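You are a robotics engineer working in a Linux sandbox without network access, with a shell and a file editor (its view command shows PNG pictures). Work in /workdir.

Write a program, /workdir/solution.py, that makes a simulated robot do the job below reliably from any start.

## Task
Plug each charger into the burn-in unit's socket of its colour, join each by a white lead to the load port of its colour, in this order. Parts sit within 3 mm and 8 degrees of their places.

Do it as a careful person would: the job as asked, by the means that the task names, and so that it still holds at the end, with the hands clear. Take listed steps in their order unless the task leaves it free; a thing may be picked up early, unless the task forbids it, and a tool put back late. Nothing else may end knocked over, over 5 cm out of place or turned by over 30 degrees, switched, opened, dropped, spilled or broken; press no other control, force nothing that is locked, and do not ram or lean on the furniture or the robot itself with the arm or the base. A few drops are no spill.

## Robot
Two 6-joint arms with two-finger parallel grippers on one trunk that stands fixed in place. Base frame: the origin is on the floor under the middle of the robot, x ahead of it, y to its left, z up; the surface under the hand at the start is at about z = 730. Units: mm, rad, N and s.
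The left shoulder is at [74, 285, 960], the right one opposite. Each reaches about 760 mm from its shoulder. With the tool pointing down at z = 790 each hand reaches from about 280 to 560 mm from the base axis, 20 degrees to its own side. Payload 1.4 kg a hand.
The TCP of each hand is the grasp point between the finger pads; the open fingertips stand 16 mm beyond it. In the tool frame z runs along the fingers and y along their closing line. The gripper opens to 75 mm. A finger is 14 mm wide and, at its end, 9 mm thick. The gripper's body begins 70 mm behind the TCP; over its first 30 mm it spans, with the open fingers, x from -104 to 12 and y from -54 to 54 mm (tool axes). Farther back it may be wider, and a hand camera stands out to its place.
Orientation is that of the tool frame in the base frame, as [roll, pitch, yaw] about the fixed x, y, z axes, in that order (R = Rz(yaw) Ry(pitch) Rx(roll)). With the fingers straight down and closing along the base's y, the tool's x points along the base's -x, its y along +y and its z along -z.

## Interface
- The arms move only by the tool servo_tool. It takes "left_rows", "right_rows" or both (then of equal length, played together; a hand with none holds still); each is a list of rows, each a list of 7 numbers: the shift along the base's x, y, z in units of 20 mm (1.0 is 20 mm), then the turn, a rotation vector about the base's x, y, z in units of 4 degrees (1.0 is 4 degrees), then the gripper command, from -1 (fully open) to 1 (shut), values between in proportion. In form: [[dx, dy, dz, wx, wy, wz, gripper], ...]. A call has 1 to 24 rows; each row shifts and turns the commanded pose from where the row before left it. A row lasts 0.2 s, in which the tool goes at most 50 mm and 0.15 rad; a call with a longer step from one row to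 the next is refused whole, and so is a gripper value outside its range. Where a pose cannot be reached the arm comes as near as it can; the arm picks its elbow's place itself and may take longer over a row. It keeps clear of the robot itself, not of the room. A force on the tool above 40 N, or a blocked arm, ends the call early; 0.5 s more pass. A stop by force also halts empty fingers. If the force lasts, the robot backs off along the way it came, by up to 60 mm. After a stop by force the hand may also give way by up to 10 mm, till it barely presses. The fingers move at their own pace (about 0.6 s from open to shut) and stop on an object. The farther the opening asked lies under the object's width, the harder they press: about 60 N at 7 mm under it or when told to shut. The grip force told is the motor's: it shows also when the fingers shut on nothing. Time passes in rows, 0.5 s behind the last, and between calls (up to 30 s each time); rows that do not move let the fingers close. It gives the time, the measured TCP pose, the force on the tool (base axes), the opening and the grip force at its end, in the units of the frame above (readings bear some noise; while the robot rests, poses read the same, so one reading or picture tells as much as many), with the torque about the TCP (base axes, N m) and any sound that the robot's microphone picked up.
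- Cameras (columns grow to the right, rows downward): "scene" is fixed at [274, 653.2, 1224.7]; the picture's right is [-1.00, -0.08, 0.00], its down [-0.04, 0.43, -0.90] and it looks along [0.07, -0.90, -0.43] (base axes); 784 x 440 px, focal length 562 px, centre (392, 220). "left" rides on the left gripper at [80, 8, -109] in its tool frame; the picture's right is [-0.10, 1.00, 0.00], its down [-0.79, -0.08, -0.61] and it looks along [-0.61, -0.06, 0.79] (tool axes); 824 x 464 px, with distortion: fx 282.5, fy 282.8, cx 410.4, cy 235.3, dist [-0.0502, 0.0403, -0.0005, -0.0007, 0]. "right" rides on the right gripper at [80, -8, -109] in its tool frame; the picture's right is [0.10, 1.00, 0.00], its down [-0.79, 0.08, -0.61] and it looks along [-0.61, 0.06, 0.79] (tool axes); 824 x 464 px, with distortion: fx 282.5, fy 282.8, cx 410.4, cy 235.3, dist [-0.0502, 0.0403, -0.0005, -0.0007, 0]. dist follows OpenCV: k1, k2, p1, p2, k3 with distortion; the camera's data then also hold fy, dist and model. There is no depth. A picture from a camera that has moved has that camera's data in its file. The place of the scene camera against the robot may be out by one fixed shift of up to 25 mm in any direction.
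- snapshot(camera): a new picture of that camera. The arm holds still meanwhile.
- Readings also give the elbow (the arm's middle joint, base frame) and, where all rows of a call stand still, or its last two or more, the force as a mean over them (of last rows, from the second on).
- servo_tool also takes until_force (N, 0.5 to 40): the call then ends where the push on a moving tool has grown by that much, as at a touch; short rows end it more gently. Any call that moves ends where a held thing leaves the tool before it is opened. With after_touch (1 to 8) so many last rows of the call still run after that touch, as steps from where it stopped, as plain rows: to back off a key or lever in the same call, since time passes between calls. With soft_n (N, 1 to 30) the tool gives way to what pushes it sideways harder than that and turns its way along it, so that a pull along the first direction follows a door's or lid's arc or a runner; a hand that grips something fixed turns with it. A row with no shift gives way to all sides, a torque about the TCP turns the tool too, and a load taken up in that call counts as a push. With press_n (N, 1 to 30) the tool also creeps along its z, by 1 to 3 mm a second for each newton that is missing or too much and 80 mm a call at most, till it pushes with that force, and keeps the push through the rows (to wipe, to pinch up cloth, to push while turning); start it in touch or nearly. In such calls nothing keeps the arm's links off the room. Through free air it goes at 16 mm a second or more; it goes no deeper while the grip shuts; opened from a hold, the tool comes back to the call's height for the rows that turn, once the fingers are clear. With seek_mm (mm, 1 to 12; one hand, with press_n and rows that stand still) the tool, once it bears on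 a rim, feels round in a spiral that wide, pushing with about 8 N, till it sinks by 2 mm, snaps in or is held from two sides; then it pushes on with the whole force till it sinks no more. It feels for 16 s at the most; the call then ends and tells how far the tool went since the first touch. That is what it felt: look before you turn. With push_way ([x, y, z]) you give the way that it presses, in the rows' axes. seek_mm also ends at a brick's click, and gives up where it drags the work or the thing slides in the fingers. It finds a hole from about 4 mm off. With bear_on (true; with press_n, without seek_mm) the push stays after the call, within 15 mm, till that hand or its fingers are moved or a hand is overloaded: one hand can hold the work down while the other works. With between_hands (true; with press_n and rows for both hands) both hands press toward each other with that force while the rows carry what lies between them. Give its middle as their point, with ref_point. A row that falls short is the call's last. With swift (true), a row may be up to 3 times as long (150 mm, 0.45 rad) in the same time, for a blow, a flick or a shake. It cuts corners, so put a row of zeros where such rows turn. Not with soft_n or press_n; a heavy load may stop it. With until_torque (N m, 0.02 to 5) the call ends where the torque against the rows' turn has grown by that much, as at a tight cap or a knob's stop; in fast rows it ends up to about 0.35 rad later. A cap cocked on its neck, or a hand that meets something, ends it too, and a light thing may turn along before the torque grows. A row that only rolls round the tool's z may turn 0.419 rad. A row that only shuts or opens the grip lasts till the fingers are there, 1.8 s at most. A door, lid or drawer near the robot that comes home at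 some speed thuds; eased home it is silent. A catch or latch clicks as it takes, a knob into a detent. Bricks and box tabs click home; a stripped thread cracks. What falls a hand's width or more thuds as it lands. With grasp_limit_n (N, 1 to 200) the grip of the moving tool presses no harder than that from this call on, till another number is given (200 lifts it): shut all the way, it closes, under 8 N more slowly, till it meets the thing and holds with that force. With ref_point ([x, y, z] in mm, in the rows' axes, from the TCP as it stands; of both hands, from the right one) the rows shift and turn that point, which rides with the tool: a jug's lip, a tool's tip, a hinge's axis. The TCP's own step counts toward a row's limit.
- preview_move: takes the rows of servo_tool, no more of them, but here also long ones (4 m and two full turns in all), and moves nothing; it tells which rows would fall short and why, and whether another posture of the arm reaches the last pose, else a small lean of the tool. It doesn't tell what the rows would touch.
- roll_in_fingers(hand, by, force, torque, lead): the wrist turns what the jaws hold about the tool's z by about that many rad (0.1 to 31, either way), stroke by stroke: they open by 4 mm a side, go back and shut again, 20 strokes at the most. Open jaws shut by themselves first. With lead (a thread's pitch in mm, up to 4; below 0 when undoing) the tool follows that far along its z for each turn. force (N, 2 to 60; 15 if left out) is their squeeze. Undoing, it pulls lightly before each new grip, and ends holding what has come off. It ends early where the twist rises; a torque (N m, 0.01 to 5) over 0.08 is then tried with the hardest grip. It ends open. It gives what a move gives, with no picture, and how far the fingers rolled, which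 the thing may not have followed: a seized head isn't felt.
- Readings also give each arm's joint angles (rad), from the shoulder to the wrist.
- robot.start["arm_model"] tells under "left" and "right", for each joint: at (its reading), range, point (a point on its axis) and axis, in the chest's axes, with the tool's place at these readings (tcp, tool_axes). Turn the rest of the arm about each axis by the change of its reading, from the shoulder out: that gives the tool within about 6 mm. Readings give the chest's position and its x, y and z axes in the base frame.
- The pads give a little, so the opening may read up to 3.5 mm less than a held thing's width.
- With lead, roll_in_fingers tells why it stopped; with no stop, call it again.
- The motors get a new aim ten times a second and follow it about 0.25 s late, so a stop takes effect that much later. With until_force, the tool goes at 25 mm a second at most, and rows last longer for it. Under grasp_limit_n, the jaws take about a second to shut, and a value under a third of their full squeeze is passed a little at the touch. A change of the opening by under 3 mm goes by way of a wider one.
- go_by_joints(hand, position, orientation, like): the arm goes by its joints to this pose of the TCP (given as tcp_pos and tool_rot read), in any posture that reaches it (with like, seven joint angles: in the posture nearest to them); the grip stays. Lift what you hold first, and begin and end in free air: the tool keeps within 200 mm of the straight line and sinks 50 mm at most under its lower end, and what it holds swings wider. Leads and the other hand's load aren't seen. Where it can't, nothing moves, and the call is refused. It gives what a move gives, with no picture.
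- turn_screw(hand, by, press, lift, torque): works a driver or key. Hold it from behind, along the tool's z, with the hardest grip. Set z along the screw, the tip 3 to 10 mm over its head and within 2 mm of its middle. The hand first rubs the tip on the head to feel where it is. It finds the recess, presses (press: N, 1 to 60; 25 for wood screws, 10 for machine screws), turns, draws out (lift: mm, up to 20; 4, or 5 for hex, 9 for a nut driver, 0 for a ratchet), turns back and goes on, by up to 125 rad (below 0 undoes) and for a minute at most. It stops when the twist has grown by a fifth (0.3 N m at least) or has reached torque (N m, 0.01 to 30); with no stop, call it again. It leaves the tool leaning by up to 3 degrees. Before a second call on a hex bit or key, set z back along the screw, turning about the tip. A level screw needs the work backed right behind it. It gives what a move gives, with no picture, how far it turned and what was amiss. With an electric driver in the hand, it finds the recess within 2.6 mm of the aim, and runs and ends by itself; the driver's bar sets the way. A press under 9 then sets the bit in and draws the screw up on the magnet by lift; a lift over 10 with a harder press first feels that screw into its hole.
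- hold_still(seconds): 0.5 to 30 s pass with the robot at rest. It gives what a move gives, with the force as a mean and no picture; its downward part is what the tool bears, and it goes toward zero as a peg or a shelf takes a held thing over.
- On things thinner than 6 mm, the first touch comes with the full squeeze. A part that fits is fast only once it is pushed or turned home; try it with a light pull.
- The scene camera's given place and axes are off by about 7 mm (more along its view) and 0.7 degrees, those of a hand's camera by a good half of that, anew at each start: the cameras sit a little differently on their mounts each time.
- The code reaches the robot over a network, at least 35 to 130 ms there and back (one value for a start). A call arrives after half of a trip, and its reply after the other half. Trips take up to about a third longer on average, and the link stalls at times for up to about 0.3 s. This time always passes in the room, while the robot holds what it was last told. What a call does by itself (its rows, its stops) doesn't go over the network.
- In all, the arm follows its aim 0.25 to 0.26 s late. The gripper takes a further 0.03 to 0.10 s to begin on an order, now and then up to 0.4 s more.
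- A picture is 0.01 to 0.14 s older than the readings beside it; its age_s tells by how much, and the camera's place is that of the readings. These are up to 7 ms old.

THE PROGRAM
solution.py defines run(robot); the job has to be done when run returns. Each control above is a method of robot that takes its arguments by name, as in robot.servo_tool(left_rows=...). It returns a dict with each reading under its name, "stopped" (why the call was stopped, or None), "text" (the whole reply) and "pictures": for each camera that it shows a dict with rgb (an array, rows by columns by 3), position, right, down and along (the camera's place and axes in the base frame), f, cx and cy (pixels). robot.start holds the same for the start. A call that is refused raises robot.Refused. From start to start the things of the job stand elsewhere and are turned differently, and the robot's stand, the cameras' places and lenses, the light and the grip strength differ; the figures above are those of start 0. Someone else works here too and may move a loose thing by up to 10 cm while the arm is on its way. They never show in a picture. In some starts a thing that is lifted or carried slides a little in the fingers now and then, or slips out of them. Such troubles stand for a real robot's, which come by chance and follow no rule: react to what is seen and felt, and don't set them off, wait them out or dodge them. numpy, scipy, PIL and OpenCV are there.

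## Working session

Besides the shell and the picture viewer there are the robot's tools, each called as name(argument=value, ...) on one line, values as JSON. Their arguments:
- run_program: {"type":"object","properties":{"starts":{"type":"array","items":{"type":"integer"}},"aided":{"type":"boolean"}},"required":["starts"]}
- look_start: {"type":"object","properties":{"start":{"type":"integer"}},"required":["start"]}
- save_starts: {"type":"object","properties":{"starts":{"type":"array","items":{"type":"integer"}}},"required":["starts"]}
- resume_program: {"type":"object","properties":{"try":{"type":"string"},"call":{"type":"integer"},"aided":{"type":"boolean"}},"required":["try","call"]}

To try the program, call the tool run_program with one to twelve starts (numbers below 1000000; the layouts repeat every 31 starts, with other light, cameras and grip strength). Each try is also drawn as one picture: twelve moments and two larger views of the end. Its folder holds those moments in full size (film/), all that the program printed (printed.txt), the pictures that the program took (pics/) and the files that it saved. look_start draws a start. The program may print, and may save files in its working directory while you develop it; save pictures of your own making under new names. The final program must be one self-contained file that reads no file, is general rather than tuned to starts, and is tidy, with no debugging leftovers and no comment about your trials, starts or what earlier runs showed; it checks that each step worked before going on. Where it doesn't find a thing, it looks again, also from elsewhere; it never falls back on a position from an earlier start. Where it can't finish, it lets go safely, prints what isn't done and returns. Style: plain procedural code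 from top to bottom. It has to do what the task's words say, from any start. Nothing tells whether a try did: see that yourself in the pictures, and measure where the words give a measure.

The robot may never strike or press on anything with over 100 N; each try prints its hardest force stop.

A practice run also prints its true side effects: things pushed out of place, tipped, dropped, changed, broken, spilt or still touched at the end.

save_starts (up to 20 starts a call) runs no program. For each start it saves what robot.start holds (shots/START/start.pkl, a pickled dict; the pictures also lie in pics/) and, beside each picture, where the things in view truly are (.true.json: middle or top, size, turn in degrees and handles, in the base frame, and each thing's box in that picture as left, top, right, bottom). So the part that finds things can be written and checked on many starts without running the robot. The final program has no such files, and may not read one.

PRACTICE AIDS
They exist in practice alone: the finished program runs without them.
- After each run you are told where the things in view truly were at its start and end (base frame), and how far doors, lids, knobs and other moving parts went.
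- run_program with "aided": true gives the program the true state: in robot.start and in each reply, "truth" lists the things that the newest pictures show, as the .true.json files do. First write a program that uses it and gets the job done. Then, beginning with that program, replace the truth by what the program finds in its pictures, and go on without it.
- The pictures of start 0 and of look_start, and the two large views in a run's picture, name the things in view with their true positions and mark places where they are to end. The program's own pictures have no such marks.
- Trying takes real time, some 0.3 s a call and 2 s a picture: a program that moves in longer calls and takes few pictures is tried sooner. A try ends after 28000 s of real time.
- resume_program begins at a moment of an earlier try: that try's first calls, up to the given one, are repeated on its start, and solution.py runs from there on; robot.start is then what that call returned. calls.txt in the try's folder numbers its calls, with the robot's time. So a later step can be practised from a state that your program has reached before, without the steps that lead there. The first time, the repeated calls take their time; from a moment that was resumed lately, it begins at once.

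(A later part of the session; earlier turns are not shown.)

View /workdir/dev/m.png

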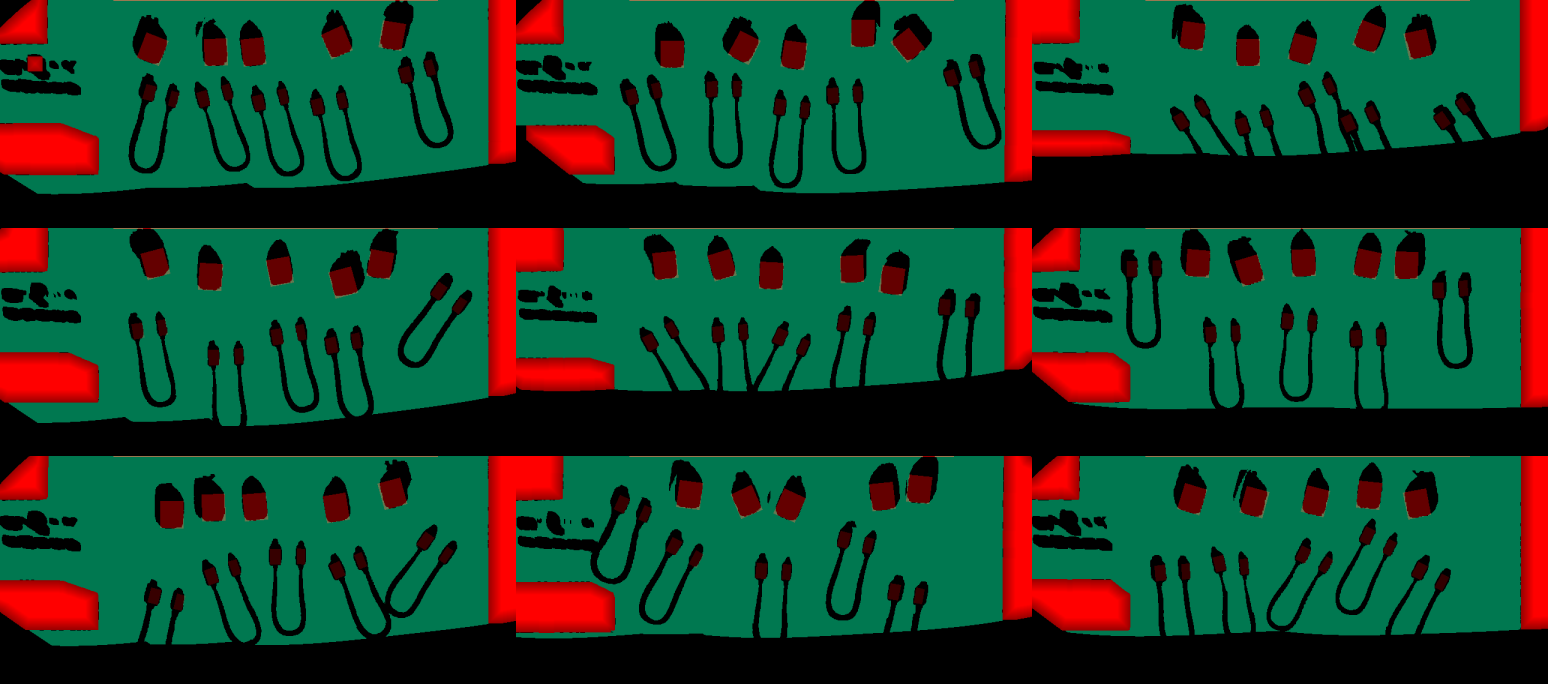

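```bash
cd /workdir; ls dev; cat dev/build.sh; wc -l dev/*.py; cat dev/vis.py
```

```text
a.png
a1.png
a1narrow.png
a1wide.png
a6.png
a6narrow.png
a6wide.png
act.py
b.png
build.sh
ctl.py
dv.py
exp.py
find.py
fitparts.py
fitplugs.py
fitunit.py
fitunit2.py
kin.py
lib0.py
m.png
montage.py
o1.txt
o2.txt
rec.py
t1.py
t10.py
t11.py
t12.py
t13.py
t14.py
t15.py
t16.py
t2.py
t3.py
t4.py
t5.py
t6.py
t7.py
t8.py
t9.py
unitviews.pkl
v0.py
views_005_start1.pkl
views_005_start6.pkl
vis.py
cd /workdir; cat dev/vis.py dev/find.py dev/ctl.py dev/act.py dev/rec.py $1 > solution.py; python -c "import ast;ast.parse(open('solution.py').read())"
  331 dev/act.py
  193 dev/ctl.py
   32 dev/dv.py
   16 dev/exp.py
  172 dev/find.py
   63 dev/fitparts.py
   50 dev/fitplugs.py
   77 dev/fitunit.py
   48 dev/fitunit2.py
   30 dev/kin.py
   12 dev/lib0.py
   14 dev/montage.py
   44 dev/rec.py
   17 dev/t1.py
   13 dev/t10.py
   24 dev/t11.py
   18 dev/t12.py
   10 dev/t13.py
   38 dev/t14.py
   19 dev/t15.py
   19 dev/t16.py
   27 dev/t2.py
   23 dev/t3.py
   24 dev/t4.py
   12 dev/t5.py
   16 dev/t6.py
   17 dev/t7.py
   18 dev/t8.py
   12 dev/t9.py
   34 dev/v0.py
  326 dev/vis.py
 1749 total
import cv2
import numpy as np
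from scipy.optimize import linear_sum_assignment
from scipy.spatial.transform import Rotation

# ---------------------------------------------------------------- poses

def pose(shift=(0, 0, 0), turn=(0, 0, 0)):
    """A 4 x 4 pose from a shift (mm) and a rotation vector (degrees)."""
    T = np.eye(4)
    T[:3, :3] = Rotation.from_rotvec(np.array(turn, float), degrees=True).as_matrix()
    T[:3, 3] = shift
    return T


def inv(T):
    return np.linalg.inv(T)


def apply(T, points):
    return np.asarray(points, float) @ T[:3, :3].T + T[:3, 3]


def six(T):
    """Shift and rotation vector of a pose, as six numbers."""
    return np.r_[T[:3, 3], Rotation.from_matrix(T[:3, :3]).as_rotvec(degrees=True)]


def raised(T, height):
    return pose((0, 0, height)) @ T


def heading_of(T):
    return np.degrees(np.arctan2(T[1, 0], T[0, 0]))


def unit_length(v):
    return v / np.maximum(np.linalg.norm(v, axis=-1, keepdims=True), 1e-9)

# ---------------------------------------------------------------- pictures

def project(pic, points):
    """Pixels of points given in the camera's frame."""
    z = np.maximum(points[..., 2], 5.0)
    x, y = np.clip(points[..., 0] / z, -3, 3), np.clip(points[..., 1] / z, -3, 3)
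    k1, k2, p1, p2, k3 = pic["dist"]
    r2 = x * x + y * y
    radial = 1 + r2 * (k1 + r2 * (k2 + r2 * k3))
    u = x * radial + 2 * p1 * x * y + p2 * (r2 + 2 * x * x)
    v = y * radial + p1 * (r2 + 2 * y * y) + 2 * p2 * x * y
    return np.stack([pic["f"] * u + pic["cx"] - 0.5, pic["fy"] * v + pic["cy"] - 0.5], -1)


def rays(pic, pixels):
    """Directions of sight through pixels, in the camera's frame."""
    lens = np.array([[pic["f"], 0, pic["cx"] - 0.5], [0, pic["fy"], pic["cy"] - 0.5], [0, 0, 1]])
    flat = cv2.undistortPoints(np.array(pixels, float).reshape(-1, 1, 2), lens, np.array(pic["dist"], float))
    return np.c_[flat.reshape(-1, 2), np.ones(len(flat))]


def sample(image, pixels):
    """Values of an image at a two-dimensional array of pixels."""
    pixels = pixels.astype(np.float32)
    return cv2.remap(image, pixels[..., 0], pixels[..., 1], cv2.INTER_CUBIC, borderMode=cv2.BORDER_REPLICATE)


def in_view(pic, pixels):
    """Which pixels lie in the picture and aren't hidden by the hand."""
    rows, columns = pic["clear"].shape
    u, v = np.moveaxis(np.clip(np.round(pixels), 0, (columns - 1, rows - 1)).astype(int), -1, 0)
    return pic["clear"][v, u]


def add_layers(pic):
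    """Grey images in each of which one kind of surface stands out bright."""
    rgb = cv2.GaussianBlur(pic["rgb"].astype(np.float32), (0, 0), 0.6)
    r, g, b = cv2.split(rgb)
    low, high = np.minimum(np.minimum(r, g), b), np.maximum(np.maximum(r, g), b)
    mat = np.median(r[:150] / (g[:150] + 1))
    pic["on mat"] = (r < (mat + 1) / 2 * g) & (b < g)
    pic["layers"] = {"white": low, "off mat": 2 * np.maximum(r - mat * g, 0), "bright": high, "dark": -high,
                     "yellow": r - b, "orange": r - b, "pink": r - g, "purple": b - g, "blue": b - g}
    pic["clear"] = np.pad(np.ones(np.subtract(g.shape, 6), bool), 3)


def mask_hand(pic, tool, opening):
    """Mark what the hand hides; tool is its pose in the camera's frame."""
    hidden = np.zeros(pic["clear"].shape, np.uint8)
    for piece in [(part + (0, opening / 2, 0)) * (1, side, 1) for part in (FINGERTIP, FINGER_ROOT) for side in (-1, 1)] + [PALM]:
        cv2.fillConvexPoly(hidden, cv2.convexHull(np.round(project(pic, apply(tool, piece))).astype(np.int32)), 1)
    pic["clear"] &= cv2.dilate(hidden, np.ones((3, 3))) == 0

# ---------------------------------------------------------------- outlines

def rectangle(x, y, z, width, height, corner, step, hole=False):
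    """Points on the straight sides of a rectangle across x, and their outward directions."""
    points, outward = [], []
    for side in (-1, 1):
        for length, along, out in ((width, (0, 1, 0), (0, 0, side * height / 2)), (height, (0, 0, 1), (0, side * width / 2, 0))):
            n = max(2, round((length - 2 * corner) / step))
            t = ((np.arange(n) + 0.5) / n - 0.5) * (length - 2 * corner)
            points.append(np.add((x, y, z), out) + np.outer(t, along))
            outward.append(np.tile(np.sign(out), (n, 1)))
    return np.vstack(points), np.vstack(outward) * (-1.0 if hole else 1.0)


def flat_edges(pic, T, points, outward):
    """Edges that are drawn on a face across x: their points and their outward directions in the picture."""
    here = project(pic, apply(T, points))
    along = project(pic, apply(T, points + 0.1 * np.cross(outward, (1, 0, 0)))) - here
    out = project(pic, apply(T, points + 0.1 * outward)) - here
    normals = unit_length(along[:, ::-1] * (1, -1))
    return points, normals * np.sign(np.sum(normals * out, 1))[:, None]


def silhouette(pic, T, vertices, step=1.5):
    """The outline of a convex body: its points and their outward directions in the picture."""
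    pixels = project(pic, apply(T, vertices))
    ring = cv2.convexHull(pixels.astype(np.float32), returnPoints=False).ravel()
    sides = np.roll(pixels[ring], -1, 0) - pixels[ring]
    lengths = np.linalg.norm(sides, axis=1)
    ends = np.cumsum(lengths)
    at = np.linspace(0, ends[-1], int(np.clip(ends[-1] / step, 12, 300)), endpoint=False)
    k = np.searchsorted(ends, at, side="right")
    rest = ((ends[k] - at) / lengths[k])[:, None]
    points = vertices[ring[k]] * rest + vertices[np.roll(ring, -1)[k]] * (1 - rest)
    return points, unit_length(sides[k][:, ::-1] * (1, -1))


def rounded_body(rings, width, height, corner):
    """Vertices of a body along x with a rounded cross-section; rings holds (x, inset)."""
    angles = np.radians(np.linspace(0, 90, 7 if corner > 4 else 4))
    vertices = []
    for x, inset in rings:
        radius = max(corner - inset, 0.0)
        y = width / 2 - inset - radius + radius * np.cos(angles)
        z = height / 2 - inset - radius + radius * np.sin(angles)
        vertices += [np.c_[np.full(len(y), x), sy * y, sz * z] for sy in (-1, 1) for sz in (-1, 1)]
    return np.vstack(vertices)


def find_edges(pic, layer, pixels, normals, reach):
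    """For each outline point: how far out the layer drops most steeply, and by how much per pixel."""
    steps = np.arange(-reach - 1, reach + 1.01, 0.5)
    profile = sample(pic["layers"][layer], pixels[:, None] + steps[:, None] * normals[:, None])
    drop = profile[:, :-2] - profile[:, 2:]
    peak = (drop[:, 1:-1] >= drop[:, :-2]) & (drop[:, 1:-1] > drop[:, 2:])
    steps = steps[2:-2]
    merit = drop[:, 1:-1] * peak * (1 - 0.5 * (steps / reach) ** 2)
    if layer in ("white", "off mat"):
        merit = merit / (profile[:, 4:] + 10)
    k = np.argmax(merit, axis=1)
    i = np.arange(len(k))
    before, top, after = drop[i, k], drop[i, k + 1], drop[i, k + 2]
    between = np.clip(0.5 * (before - after) / np.minimum(before - 2 * top + after, -1e-6), -1, 1)
    return steps[k] + 0.5 * between, top * peak[i, k] * in_view(pic, pixels)


def fit(pic, outline, T, expected, spread, reaches):
    """Refine the pose T of a thing in the camera's frame till its outline lies on the picture's edges.

    The thing is expected at a pose, give or take spread (mm and degrees, in its own axes).
    Returns the pose and the share of the outline that agrees with the picture.
    """
    nudges = [pose(v[:3], v[3:]) for v in 0.01 * np.eye(6)]
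    spread = np.array(spread, float)
    for reach in reaches:
        points, normals, targets, weights, shown = [], [], [], [], 0
        for layer, X, N in outline(pic, T):
            if len(X):
                pixels = project(pic, apply(T, X))
                shift, drop = find_edges(pic, layer, pixels, N, reach)
                shown += in_view(pic, pixels).sum()
                points.append(X), normals.append(N), targets.append(pixels + shift[:, None] * N)
                weights.append(np.clip((drop - 2.5) / 6, 0, 1))
        X, N, target, weight = np.vstack(points), np.vstack(normals), np.vstack(targets), np.concatenate(weights)
        for scale in (reach / 2, reach / 4, max(reach / 6, 0.35)):
            pixels = project(pic, apply(T, X))
            miss = np.sum((target - pixels) * N, 1)
            J = np.stack([np.sum((project(pic, apply(T @ d, X)) - pixels) * N, 1) / 0.01 for d in nudges], 1)
            w = weight / (1 + (miss / scale) ** 2) ** 2
            step = np.linalg.solve(J.T @ (J * w[:, None]) + np.diag(spread ** -2),
                                   J.T @ (w * miss) - six(inv(expected) @ T) / spread ** 2)
            T = T @ pose(step[:3], step[3:])
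    return T, np.sum(weight * (np.abs(miss) < 0.7)) / max(shown, 30)

# ---------------------------------------------------------------- the things' shapes

BAY_PITCH = 104.0
LOAD_OFFSET = -48.1
PORT_HEIGHT = 26.7
UNIT_LEFT, UNIT_RIGHT, UNIT_TOP = 250, -290, 74.3
BAYS = [(2 - k) * BAY_PITCH for k in range(5)]
HUES = {"orange": 22, "yellow": 48, "blue": 220, "purple": 275, "pink": 340}
CHARGER_LENGTH = 44.1
PLUG_LENGTH = 25.0
SIZES = {"charger": (38.0, 20.0), "wide": (17.0, 11.0), "narrow": (13.0, 10.0)}
LENGTHS = {"charger": CHARGER_LENGTH, "wide": PLUG_LENGTH, "narrow": PLUG_LENGTH}
TIPS = {"charger": 16.0, "wide": 9.0, "narrow": 6.5}


def joined(pieces):
    return np.vstack([p[0] for p in pieces]), np.vstack([p[1] for p in pieces])


PLATE_EDGES = joined([edge for y in BAYS for edge in (
    rectangle(0, y, PORT_HEIGHT, 46.4, 26.5, 4.5, 4), rectangle(0, y + LOAD_OFFSET, PORT_HEIGHT, 20.5, 16.2, 3, 3),
    rectangle(0, y - 6.35, PORT_HEIGHT, 2.7, 7.6, 1, 3, True), rectangle(0, y + 6.35, PORT_HEIGHT, 2.7, 7.6, 1, 3, True),
    rectangle(0, y + LOAD_OFFSET, PORT_HEIGHT, 9.65, 3.6, 1.2, 2, True))]
    + [(np.array([(0, y, UNIT_TOP) for y in range(-284, 250, 7)]), np.tile((0, 0, -1.0), (77, 1)))])
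PANEL_EDGES = joined([rectangle(0, y - 18.1, PORT_HEIGHT + 4.15, 96.2, 52.0, 5, 6) for y in BAYS])
CHARGER_BODY = rounded_body([(0, 2), (-0.6, 0.6), (-2, 0), (3 - CHARGER_LENGTH, 0)], 39.1, 20.1, 10.05)
CHARGER_CAP = rounded_body([(3 - CHARGER_LENGTH, 1.3), (0.5 - CHARGER_LENGTH, 1.3), (-CHARGER_LENGTH, 1.8)], 39.1, 20.1, 10.05)
CHARGER_PORT = rectangle(-CHARGER_LENGTH, 0, 0, 13.0, 5.3, 0.7, 0.7, True)
PLUG_RINGS = [(0, 1.5), (-0.45, 0.45), (-1.5, 0), (1.5 - PLUG_LENGTH, 0), (0.45 - PLUG_LENGTH, 0.45), (-PLUG_LENGTH, 1.5)]
PLUG_BODIES = {kind: rounded_body(PLUG_RINGS, *SIZES[kind], 1.5) for kind in ("wide", "narrow")}
PLUG_TIPS = {"wide": rounded_body([(0, 0), (8.6, 0)], 11.8, 4.5, 0.3), "narrow": rounded_body([(0, 0), (6.4, 0)], 8.2, 2.5, 1.2)}
PLUG_TAIL = rounded_body([(-PLUG_LENGTH, 0), (-PLUG_LENGTH - 10, 0.9)], 7, 7, 3.5)
FINGERTIP = np.array([(6.5, 0, 16), (6.5, 2.6, 16), (-6.5, 0, 16), (-6.5, 2.6, 16), (-21, 0, -8), (8.5, 0, -8), (8.5, 8, -8)])
FINGER_ROOT = np.array([(-21, 0, -8), (8.5, 0, -8), (8.5, 8, -8), (11, 22, -45), (13, 22, -72), (13, 0, -72), (-70, 0, -60)])
PALM = np.array([(x, y, z) for x, z in ((12, -70), (22, -115), (-20, -70)) for y in (-37, 37)])


def unit_outline(pic, T):
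    return [("white", *flat_edges(pic, T, *PLATE_EDGES)), ("bright", *flat_edges(pic, T, *PANEL_EDGES))]


def charger_outline(colour):
    def outline(pic, T):
        X, N = silhouette(pic, T, CHARGER_BODY)
        body = X[:, 0] > 3.5 - CHARGER_LENGTH
        if inv(T)[0, 3] > -CHARGER_LENGTH - 10:
            return [(colour, X, N)]
        Y, M = silhouette(pic, T, CHARGER_CAP)
        cap = Y[:, 0] < 0.6 - CHARGER_LENGTH
        return [(colour, X[body], N[body]), ("white", Y[cap], M[cap]), ("white", *flat_edges(pic, T, *CHARGER_PORT))]
    return outline


def plug_outline(kind, layer):
    def outline(pic, T):
        pieces = [silhouette(pic, T, body, 1.2) for body in (PLUG_BODIES[kind], PLUG_TIPS[kind], PLUG_TAIL)]
        pixels = [project(pic, apply(T, X)) for X, N in pieces]
        edges = []
        for k, (X, N) in enumerate(pieces):
            free = X[:, 0] > -PLUG_LENGTH - 8
            for j in {0, 1, 2} - {k}:
                outside = np.max(pixels[k] @ pieces[j][1].T - np.sum(pixels[j] * pieces[j][1], 1), axis=1)
                free &= outside > (1 if k else -0.7)
            edges.append((X[free], N[free]))
        return [(layer, *joined(edges))]
    return outline


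def outline_of(thing, layer="white"):
    return charger_outline(thing["colour"]) if thing["kind"] == "charger" else plug_outline(thing["kind"], layer)


def finger_outline(opening):
    def outline(pic, T):
        edges = [silhouette(pic, T, (FINGERTIP + (0, opening / 2, 0)) * (1, side, 1), 0.7) for side in (-1, 1)]
        return [("dark", X[X[:, 2] > -5], N[X[:, 2] > -5]) for X, N in edges]
    return outline


def slide_onto(pic, outline, T, span, rolls=(0,)):
    """Swing a pose about the camera, by up to span degrees, to where its outline meets the most edges."""
    swings = np.arange(-span, span + 0.1, 0.5)
    turns = np.array([(a, b, c) for a in swings for b in swings for c in rolls])
    score = -0.1 * np.sum(turns ** 2, 1)
    for layer, X, N in outline(pic, T):
        pixels = project(pic, apply(T, X))
        seen = in_view(pic, pixels)
        if seen.any():
            per_degree = np.array([project(pic, apply(pose(turn=axis) @ T, X[seen])) - pixels[seen] for axis in np.eye(3)])
            spots, image = pixels[seen] + np.tensordot(turns, per_degree, 1), pic["layers"][layer]
            score += np.clip(sample(image, spots - 1.6 * N[seen]) - sample(image, spots + 1.6 * N[seen]), -10, 20).sum(1)
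    return pose(turn=turns[np.argmax(score)]) @ T


def told_camera(pic):
    """The camera's pose in the base frame, as the robot tells it."""
    T = pose(pic["position"])
    T[:3, :3] = Rotation.from_matrix(np.column_stack([pic["right"], pic["down"], pic["along"]])).as_matrix()
    return T


def socket_plates(pic, facing):
    """Middles, in the camera's frame, of the pale plates that show two slots."""
    found = []
    for level in np.geomspace(30, 220, 14):
        contours, tree = cv2.findContours(np.uint8(pic["layers"]["white"] > level), cv2.RETR_CCOMP, cv2.CHAIN_APPROX_NONE)
        holes = np.bincount(tree[0][:, 3] + 1, minlength=len(contours) + 1)[1:] if contours else []
        for k in np.flatnonzero(np.equal(holes, 2)):
            sight = rays(pic, contours[k])
            hull = cv2.convexHull(np.float32(sight[:, :2]))
            area = cv2.contourArea(np.float32(sight[:, :2]))
            if area * pic["f"] ** 2 > 200 and area > 0.9 * cv2.contourArea(hull):
                m = cv2.moments(hull)
                ray = np.array([m["m10"] / m["m00"], m["m01"] / m["m00"], 1])
                place = ray * np.sqrt(1130 * abs(ray @ facing) / area)
                if all(np.linalg.norm(place - other) > 40 for other in found):
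                    found.append(place)
    return found


def search_unit(pic):
    """The unit's pose in the camera's frame, found without knowing where it stands, and how well it fits."""
    ahead, left, up = told_camera(pic)[:3, :3]
    plates = sorted(socket_plates(pic, ahead), key=lambda p: -p @ left)
    best = (None, 0.0)
    for k, first in enumerate(plates):
        for last in plates[k + 1:]:
            apart = np.linalg.norm(first - last) / BAY_PITCH
            bays = round(apart)
            y = unit_length(first - last)
            if not 1 <= bays <= 4 or abs(apart / bays - 1) > 0.12 or y @ left < 0.85:
                continue
            T = np.eye(4)
            x = unit_length(np.cross(y, up))
            T[:3, :3] = np.column_stack([x, y, np.cross(x, y)])
            for bay in BAYS[:5 - bays]:
                T[:3, 3] = first * bays / apart - T[:3, :3] @ (0, bay, PORT_HEIGHT)
                result = fit(pic, unit_outline, T, T, (30, 30, 30, 5, 5, 8), (5, 3, 2, 1.5))
                best = max(best, result, key=lambda r: r[1])
    return best
```

```bash
cd /workdir; cat dev/find.py; cat dev/ctl.py
```

```text
# ---------------------------------------------------------------- finding things on the table

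MAP_CORNER = np.array([-380, -420])
MAP_POINTS = np.dstack(np.mgrid[0:380, 0:860]) + MAP_CORNER
MAP_X, MAP_Y = MAP_POINTS[..., 0], MAP_POINTS[..., 1]


def top_view(pic, image, height):
    """An image laid onto a level plane: one cell a millimetre, rows along the unit's x, columns along its y."""
    points = apply(inv(pic["camera"]), np.dstack([MAP_POINTS, np.full(MAP_X.shape, height)]))
    pixels = project(pic, points)
    seen = in_view(pic, pixels) & (np.linalg.norm(points, axis=2) < np.minimum(2.2 * points[..., 2], 520))
    return sample(np.float32(image), pixels) * seen


def on_map(image, points):
    """Values of a map under points of the unit's frame."""
    cells = np.clip(np.round(points[..., :2] - MAP_CORNER), 0, np.subtract(MAP_X.shape, 1)).astype(int)
    return image[cells[..., 0], cells[..., 1]]


def paleness(pic):
    """From 0 on the mat to 1 on white things, whatever the light."""
    surround = cv2.medianBlur(np.uint8(pic["layers"]["bright"]), 61).astype(np.float32)
    usual = np.median(surround[:150])
    return np.clip(pic["layers"]["white"] / np.clip(surround, 0.6 * usual, 1.3 * usual) - 0.7, 0, 1)


def lying(kind, x, y, heading):
    return pose((x, y, SIZES[kind][1] / 2), (0, 0, heading))


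def middle_of(thing):
    return apply(thing["pose"], (-LENGTHS[thing["kind"]] / 2, 0, 0))


def best_lying(pic, guesses):
    """Of several guesses at a lying thing, the one that fits the picture best, with its pose refined."""
    results = []
    for guess in guesses:
        expected = inv(pic["camera"]) @ guess["pose"] @ pose((LENGTHS[guess["kind"]] / 2, 0, 0))
        T, share = fit(pic, outline_of(guess, "off mat"), expected, expected, (15, 15, 0.7, 0.5, 0.5, 12), (6, 5, 4, 3, 2, 1.5))
        results.append(dict(guess, pose=pic["camera"] @ T, share=share))
    return max(results, key=lambda thing: thing["share"])


def plug_pattern(heading):
    """What a plug and the first of its cable look like from above, about the middle of its body."""
    x, y = np.moveaxis(np.dstack(np.mgrid[-36:37, -36:37]) @ pose(turn=(0, 0, heading))[:2, :2], 2, 0)
    y = np.abs(y)
    body, cable = (np.abs(x) < 12) & (y < 5.5), (x < -13) & (x > -32) & (y < 2.5)
    around = (np.abs(x) < 12) & (y > 12) & (y < 16) | (x < -19) & (x > -32) & (y > 6) & (y < 11) | (x > 26) & (x < 34) & (y < 6)
    return np.float32(0.65 * body / body.sum() + 0.35 * cable / cable.sum() - 0.7 * around / around.sum())


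def find_plugs(pic, plugged):
    """The plugs that lie in view; those at the plugged poses are passed over."""
    pale = top_view(pic, paleness(pic), 7)
    matches = np.array([cv2.filter2D(pale, -1, plug_pattern(heading)) for heading in range(0, 360, 10)])
    best = matches.max(0)
    found = []
    for i, j in np.argwhere((best > 0.7) & (best == cv2.dilate(best, np.ones((13, 13))))):
        sight = unit_length(np.r_[MAP_POINTS[i, j], 7] - pic["camera"][:3, 3])
        if all(np.linalg.norm(np.cross(apply(T, (-12, 0, 0)) - pic["camera"][:3, 3], sight)) > 12 for T in plugged):
            heading = 10 * np.argmax(matches[:, i, j])
            found.append(best_lying(pic, [{"kind": kind, "pose": lying(kind, *MAP_POINTS[i, j], heading)} for kind in PLUG_BODIES]))
    return found


def hue_offset(rgb, hue):
    hsv = cv2.cvtColor(np.float32(rgb), cv2.COLOR_RGB2HSV)
    return np.where(hsv[..., 1] > 0.2, np.abs((hsv[..., 0] - hue + 180) % 360 - 180), 180)


def find_chargers(pic, colour):
    """The chargers of a colour that lie in view."""
    patches = (top_view(pic, hue_offset(pic["rgb"], HUES[colour]) < 16, 14) > 0.5) & (MAP_X < -8)
    patches = cv2.morphologyEx(np.uint8(patches), cv2.MORPH_OPEN, np.ones((9, 9)))
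    stats, middles = cv2.connectedComponentsWithStats(patches)[2:]
    found = []
    for area, middle in zip(stats[1:, cv2.CC_STAT_AREA], middles[1:, ::-1] + MAP_CORNER):
        if 700 < area < 4000:
            found.append(best_lying(pic, [{"kind": "charger", "colour": colour, "pose": lying("charger", *middle, heading)}
                                          for heading in range(0, 360, 30)]))
    return found


def bay_colours(pic):
    """The colour of each bay's panel, from left to right."""
    spots = np.array([[(0, y + across, up) for across in range(-60, 25, 3) for up in (39, 53)] for y in BAYS])
    pixels = project(pic, apply(inv(pic["camera"]), spots))
    rgb, seen = sample(pic["rgb"], pixels), in_view(pic, pixels)
    votes = np.array([np.sum((hue_offset(rgb, hue) < 16) & seen, 1) for hue in HUES.values()])
    return [list(HUES)[k] for k in linear_sum_assignment(votes.T, maximize=True)[1]]


def cable_tracks(pic, plug):
    """Where smooth white tracks of about a lead's length end that start at a plug: x, y, heading and cost."""
    pale = cv2.GaussianBlur(top_view(pic, paleness(pic), 2), (0, 0), 1)
    eye = pic["camera"][:3, 3]
    behind = apply(plug, [(-PLUG_LENGTH - 6, 0, 0), (-PLUG_LENGTH - 10, 0, 0)]) - eye
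    first, second = (eye + behind * (2 - eye[2]) / behind[:, 2:])[:, :2]
    tracks = np.array([[*second, np.arctan2(*(second - first)[::-1]), 0]])
    bends = np.radians([-28, -14, -6, 0, 6, 14, 28])
    ends = []
    for length in range(0, 285, 3):
        bend = np.tile(bends, len(tracks))
        tracks = np.repeat(tracks, len(bends), 0)
        tracks[:, 2] += bend
        tracks[:, :2] += 3 * np.c_[np.cos(tracks[:, 2]), np.sin(tracks[:, 2])]
        tracks[:, 3] += 1 - np.minimum(on_map(pale, tracks) / 0.6, 1) + 4 * bend ** 2
        tracks = tracks[np.argsort(tracks[:, 3])]
        distinct = np.unique(np.round(tracks[:, :3] / (2, 2, 0.2)), axis=0, return_index=True)[1]
        tracks = tracks[np.sort(distinct)[:800]]
        if length > 175:
            ends.append(tracks)
    return np.vstack(ends)


def lead_cost(tracks, plug):
    """How far the best of these tracks is from being a cable that runs into this lying plug."""
    apart = np.linalg.norm(tracks[:, :2] - apply(plug, (-PLUG_LENGTH - 10, 0, 0))[:2], axis=1)
    askew = 1 - np.cos(tracks[:, 2] - np.radians(heading_of(plug)))
    return np.min(tracks[:, 3] + np.maximum(apart - 3, 0) / 2 + 10 * askew)


def height_map(table, leave_out):
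    """How high things stand on the table, all but one."""
    heights = table["clutter"].copy()
    for thing in table["lying"] + table["plugged"]:
        if thing is not leave_out:
            width, height = SIZES[thing["kind"]]
            corners = apply(thing["pose"], [(x, y, 0) for x in (0, -LENGTHS[thing["kind"]]) for y in (-width / 2, width / 2)])
            hull = cv2.convexHull(np.round(corners[:, :2] - MAP_CORNER)[:, ::-1].astype(np.int32))
            cv2.fillConvexPoly(heights, hull, thing["pose"][2, 3] + height / 2)
    return heights


def read_table(pics, colours, plugged):
    """What pictures from above show: the lying things, the bare mat and the height of whatever else is there."""
    found = [thing for pic in pics for colour in colours for thing in find_chargers(pic, colour)]
    plugs = [thing for pic in pics for thing in find_plugs(pic, [part["pose"] for part in plugged])]
    things = []
    for thing in sorted(found + plugs, key=lambda t: (t["kind"] != "charger", -t["share"])):
        apart = [np.linalg.norm(middle_of(thing) - middle_of(other)) / SIZES[other["kind"]][0] for other in things + plugged]
        if thing["share"] > 0.55 and min(apart, default=1) > 0.75:
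            things.append(thing)
    seen = np.any([top_view(pic, pic["clear"], 0) > 0.5 for pic in pics], 0)
    bare = np.any([cv2.erode(top_view(pic, pic["on mat"], 0), np.ones((5, 5))) > 0.5 for pic in pics], 0)
    beside = (MAP_Y > UNIT_LEFT) | (MAP_Y < UNIT_RIGHT)
    bulky = cv2.morphologyEx(np.uint8(seen & ~bare & beside), cv2.MORPH_OPEN, np.ones((25, 25)))
    for thing in things:
        bulky[np.linalg.norm(MAP_POINTS - middle_of(thing)[:2], axis=2) < 40] = 0
    clutter = bulky * (30 + cv2.distanceTransform(bulky, cv2.DIST_L2, 3))
    clutter[-1, ~beside[-1]] = UNIT_TOP
    return {"pics": pics, "lying": things, "plugged": plugged, "bare": bare, "clutter": clutter}


def free_places(table, kind, near, keep_clear):
    """A few places with room for a thing and the fingers, nearest first, none before the sockets at keep_clear."""
    behind, ahead, aside = (48, 18, 31) if kind == "charger" else (36, 12, 22)
    room = cv2.erode(np.uint8(table["bare"]), np.ones((behind + ahead, 2 * aside)), anchor=(aside, behind))
    distance = np.linalg.norm((MAP_POINTS - near) * (1.5, 1), axis=2)
    distance[(room == 0) | (MAP_X < -170) | (MAP_X > -28)] = np.inf
    for y in keep_clear:
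        distance[(np.abs(MAP_Y - y) < 46) & (MAP_X > -110)] = np.inf
    places = []
    while len(places) < 6 and np.isfinite(distance.min()):
        places.append(MAP_POINTS.reshape(-1, 2)[np.argmin(distance)])
        distance[np.linalg.norm(MAP_POINTS - places[-1], axis=2) < 40] = np.inf
    return places

# ---------------------------------------------------------------- arms

STIFFNESS = np.array([300, 300, 300, 300, 12, 12, 12]) * 1000.0


def tool_pose(shift, tilt, yaw=0.0):
    """The tool with its fingers down, leaning ahead by tilt."""
    return pose(shift, (0, 0, yaw)) @ pose(turn=(0, 180 - tilt, 0))


def take_readings(arm, reply):
    name = arm["name"]
    arm["read"] = pose(reply[name + "_tcp_pos"])
    arm["read"][:3, :3] = Rotation.from_euler("xyz", reply[name + "_tool_rot"]).as_matrix()
    arm["opening"] = reply[name + "_grip_width"]
    arm["angles"] = np.array(reply[name + "_joint angles"])
    arm["heard"] += str(reply.get("heard", ""))
    arm["force"] = np.array(reply[name + "_contact_force"])  #D


def new_arm(robot, name):
    arm = {"robot": robot, "name": name, "side": 1 if name == "left" else -1, "grip": -1.0, "fixes": [], "heard": ""}
    take_readings(arm, robot.start)
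    arm["aim"] = arm["read"].copy()
    return arm


def row_between(arm, start, goal):
    return np.r_[(goal[:3, 3] - start[:3, 3]) / 20, six(goal @ inv(start))[3:] / 4, arm["grip"]]


def follow(arm, goals, step=30.0):
    """Go through poses in the base frame, a row or more to each; False if the arm was stopped or fell short."""
    rows = []
    for goal in goals:
        row = row_between(arm, arm["aim"], goal)
        n = int(1 + max(np.linalg.norm(row[:3]) * 20 / step, np.linalg.norm(row[3:6]) * 4 / 6))
        rows += [[*(row[:6] / n).tolist(), arm["grip"]]] * n
        arm["aim"] = goal
    for k in range(0, len(rows), 24):
        reply = arm["robot"].servo_tool(**{arm["name"] + "_rows": rows[k:k + 24]})
        take_readings(arm, reply)
        if reply["stopped"] or "out of reach" in reply["text"]:
            P_("   STOP", arm["name"], note(arm["robot"])[:260])  #D
            arm["aim"] = arm["read"].copy()
            return False
    return True


def set_opening(arm, opening, wait=True):
    arm["grip"] = float(np.clip(1 - opening / 37.5, -1, 1))
    if wait:
        follow(arm, [arm["aim"]] * 2)


def note_fix(arm, true):
    """Remember where the tool truly was at this reading, and from all such pairs how the unit is turned."""
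    arm["fixes"].append((arm["read"], true))
    read, seen = (np.array([complex(*pair[k][:2, 3]) for pair in arm["fixes"]]) for k in (0, 1))
    by_sight = np.exp(1j * np.radians(six(true @ inv(arm["read"]))[5]))
    by_travel = np.vdot(read - read.mean(), seen - seen.mean())
    arm["heading"] = pose(turn=(0, 0, np.degrees(np.angle(by_travel + 3000 * by_sight))))[:3, :3]


def in_unit(arm):
    """Where the tool truly is in the unit's frame."""
    read, true = arm["fixes"][-1]
    result = pose(true[:3, 3] + arm["heading"] @ (arm["read"][:3, 3] - read[:3, 3]))
    result[:3, :3] = true[:3, :3] @ read[:3, :3].T @ arm["read"][:3, :3]
    return result


def in_base(arm, T):
    """The reading at which the tool truly stands at a pose in the unit's frame."""
    read, true = arm["fixes"][-1]
    result = pose(read[:3, 3] + arm["heading"].T @ (T[:3, 3] - true[:3, 3]))
    result[:3, :3] = read[:3, :3] @ true[:3, :3].T @ T[:3, :3]
    return result


def go(arm, *goals, step=30.0):
    """Go through poses in the unit's frame and come to rest at the last."""
    return follow(arm, [in_base(arm, goal) for goal in goals + goals[-1:] * 2], step)


def in_reach(arm, *goals):
    """Whether the arm gets through poses in the unit's frame, with some way to spare about the last."""
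    last = goals[-1]
    spare = [pose((x, y, 0)) @ pose(last[:3, 3], (0, 0, turn)) @ pose(-last[:3, 3]) @ last
             for x, y, turn in ((10, -10 * arm["side"], 6), (-8, 0, -6))]
    poses = [arm["aim"]] + [in_base(arm, goal) for goal in [*goals, *spare]]
    rows = [row_between(arm, a, b).tolist() for a, b in zip(poses, poses[1:])]
    try:
        return "every row is in reach" in arm["robot"].preview_move(**{arm["name"] + "_rows": rows})["text"]
    except arm["robot"].Refused:
        return False


def rise(arm):
    """Draw the hand up, clear of all that is on the table."""
    height = in_unit(arm)[2, 3] if arm["fixes"] else np.inf
    if height < 90:
        go(arm, raised(in_unit(arm), 95 - height))


def park(arm):
    goal = tool_pose((300, 330 * arm["side"], 970), 0)
    for _ in range(3):
        if np.linalg.norm(arm["read"][:3, 3] - goal[:3, 3]) > 20:
            rise(arm)
            follow(arm, [goal])


def chain(arm, angles):
    """The tool's pose at these joint angles, and each joint's axis with a point on it."""
    model = arm["robot"].start["arm_model"][arm["name"]]
    T, axes, points = np.eye(4), [], []
    for angle, at, point, axis in zip(angles, model["at"], model["point"], model["axis"]):
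        axes.append(T[:3, :3] @ axis)
        points.append(apply(T, point))
        T = T @ pose(point, np.degrees(angle - at) * np.array(axis)) @ pose(-np.array(point))
    tool = pose(model["tcp"])
    tool[:3, :3] = np.transpose(model["tool_axes"])
    return T @ tool, np.array(axes), np.array(points)


def wound_up(arm, force, tip):
    """How far the command must lead the tool, in tool axes, for its soft joints to push with a force at a tip."""
    tool, axes, points = chain(arm, arm["angles"])
    torques = np.cross(axes, apply(tool, tip) - points) @ force
    torques[2] = 0
    return inv(tool) @ chain(arm, arm["angles"] + torques / STIFFNESS)[0]

# ---------------------------------------------------------------- looking

def photo(arm):
    pic = dict(arm["robot"].snapshot(camera=arm["name"])["pictures"][arm["name"]])
    add_layers(pic)
    return pic


def look(arm):
    """A picture, with the camera's pose in the unit's frame as the unit's face shows it."""
    pic = photo(arm)
    mask_hand(pic, inv(arm["mount"]), arm["opening"])
    camera = in_unit(arm) @ arm["mount"]
    spread = (15, 15, 15, 2, 2 if camera[2, 3] > 75 else 0.05, 2)  # From low down the face hardly shows the pitch.
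    for span, rolls in ((1.5, (0,)), (4.5, range(-3, 4))):
        start = slide_onto(pic, unit_outline, inv(camera), span, rolls)
        T, share = fit(pic, unit_outline, start, inv(camera), spread, (6, 4, 4, 3, 3, 2, 1.5))
        if share > 0.6:
            break
    pic["fixed"] = share > 0.45
    if pic["fixed"]:
        note_fix(arm, inv(T) @ inv(arm["mount"]))
    pic["camera"] = in_unit(arm) @ arm["mount"]
    pic["note"] = "U%.2f %.1f" % (share, np.linalg.norm(inv(T)[:3, 3] - camera[:3, 3]))  #D
    return pic


def get_bearings(arm):
    """Find the unit, and where the camera truly sits on the hand; gives the picture, or None without the unit."""
    y, yaw = (40, -15) if arm["name"] == "left" else (-190, 0)
    for x, aside, z in ((380, 0, 890), (350, -60, 920), (400, 50, 880), (330, 0, 960)):
        follow(arm, [tool_pose((x, y + aside, z), 50, yaw)] * 4)
        pic = photo(arm)
        told = inv(told_camera(pic)) @ arm["read"]
        outline = finger_outline(arm["opening"])
        T, fingers = fit(pic, outline, slide_onto(pic, outline, told, 5), told, (8, 8, 8, 0.3, 0.3, 0.3), (4, 3, 2, 1.5))
        unit, share = search_unit(pic)
        P_("bearings %.2f %.2f" % (fingers, share), six(inv(T)))  #D
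        if share > 0.75 and fingers > 0.35:
            arm["mount"], pic["camera"] = inv(T), inv(unit)
            note_fix(arm, inv(unit) @ T)
            return pic
    return None


def survey(arms, colours, plugged, thorough):
    """Look the table over from above with the right hand's camera, from more places if thorough."""
    arm = arms["right"]
    park(arms["left"])
    rise(arm)
    set_opening(arm, 0, wait=False)
    pics = []
    for y, x, z in [(190, 330, 860), (90, 300, 890), (0, 330, 860), (-110, 300, 890), (-220, 330, 860)][not thorough::2 - thorough]:
        goal = tool_pose((x, in_base(arm, pose((-260, y, 150)))[1, 3], z), 10)
        if follow(arm, [goal] * 3) or follow(arm, [goal] * 3):
            pics.append(look(arm))
    table = read_table([pic for pic in pics if pic["fixed"]] or [look(arm)], colours, plugged)
    P_(arm["robot"].n, "t=%d SURVEY" % arm["robot"].t, [p["note"] for p in pics], show(table))  #D
    return table
```

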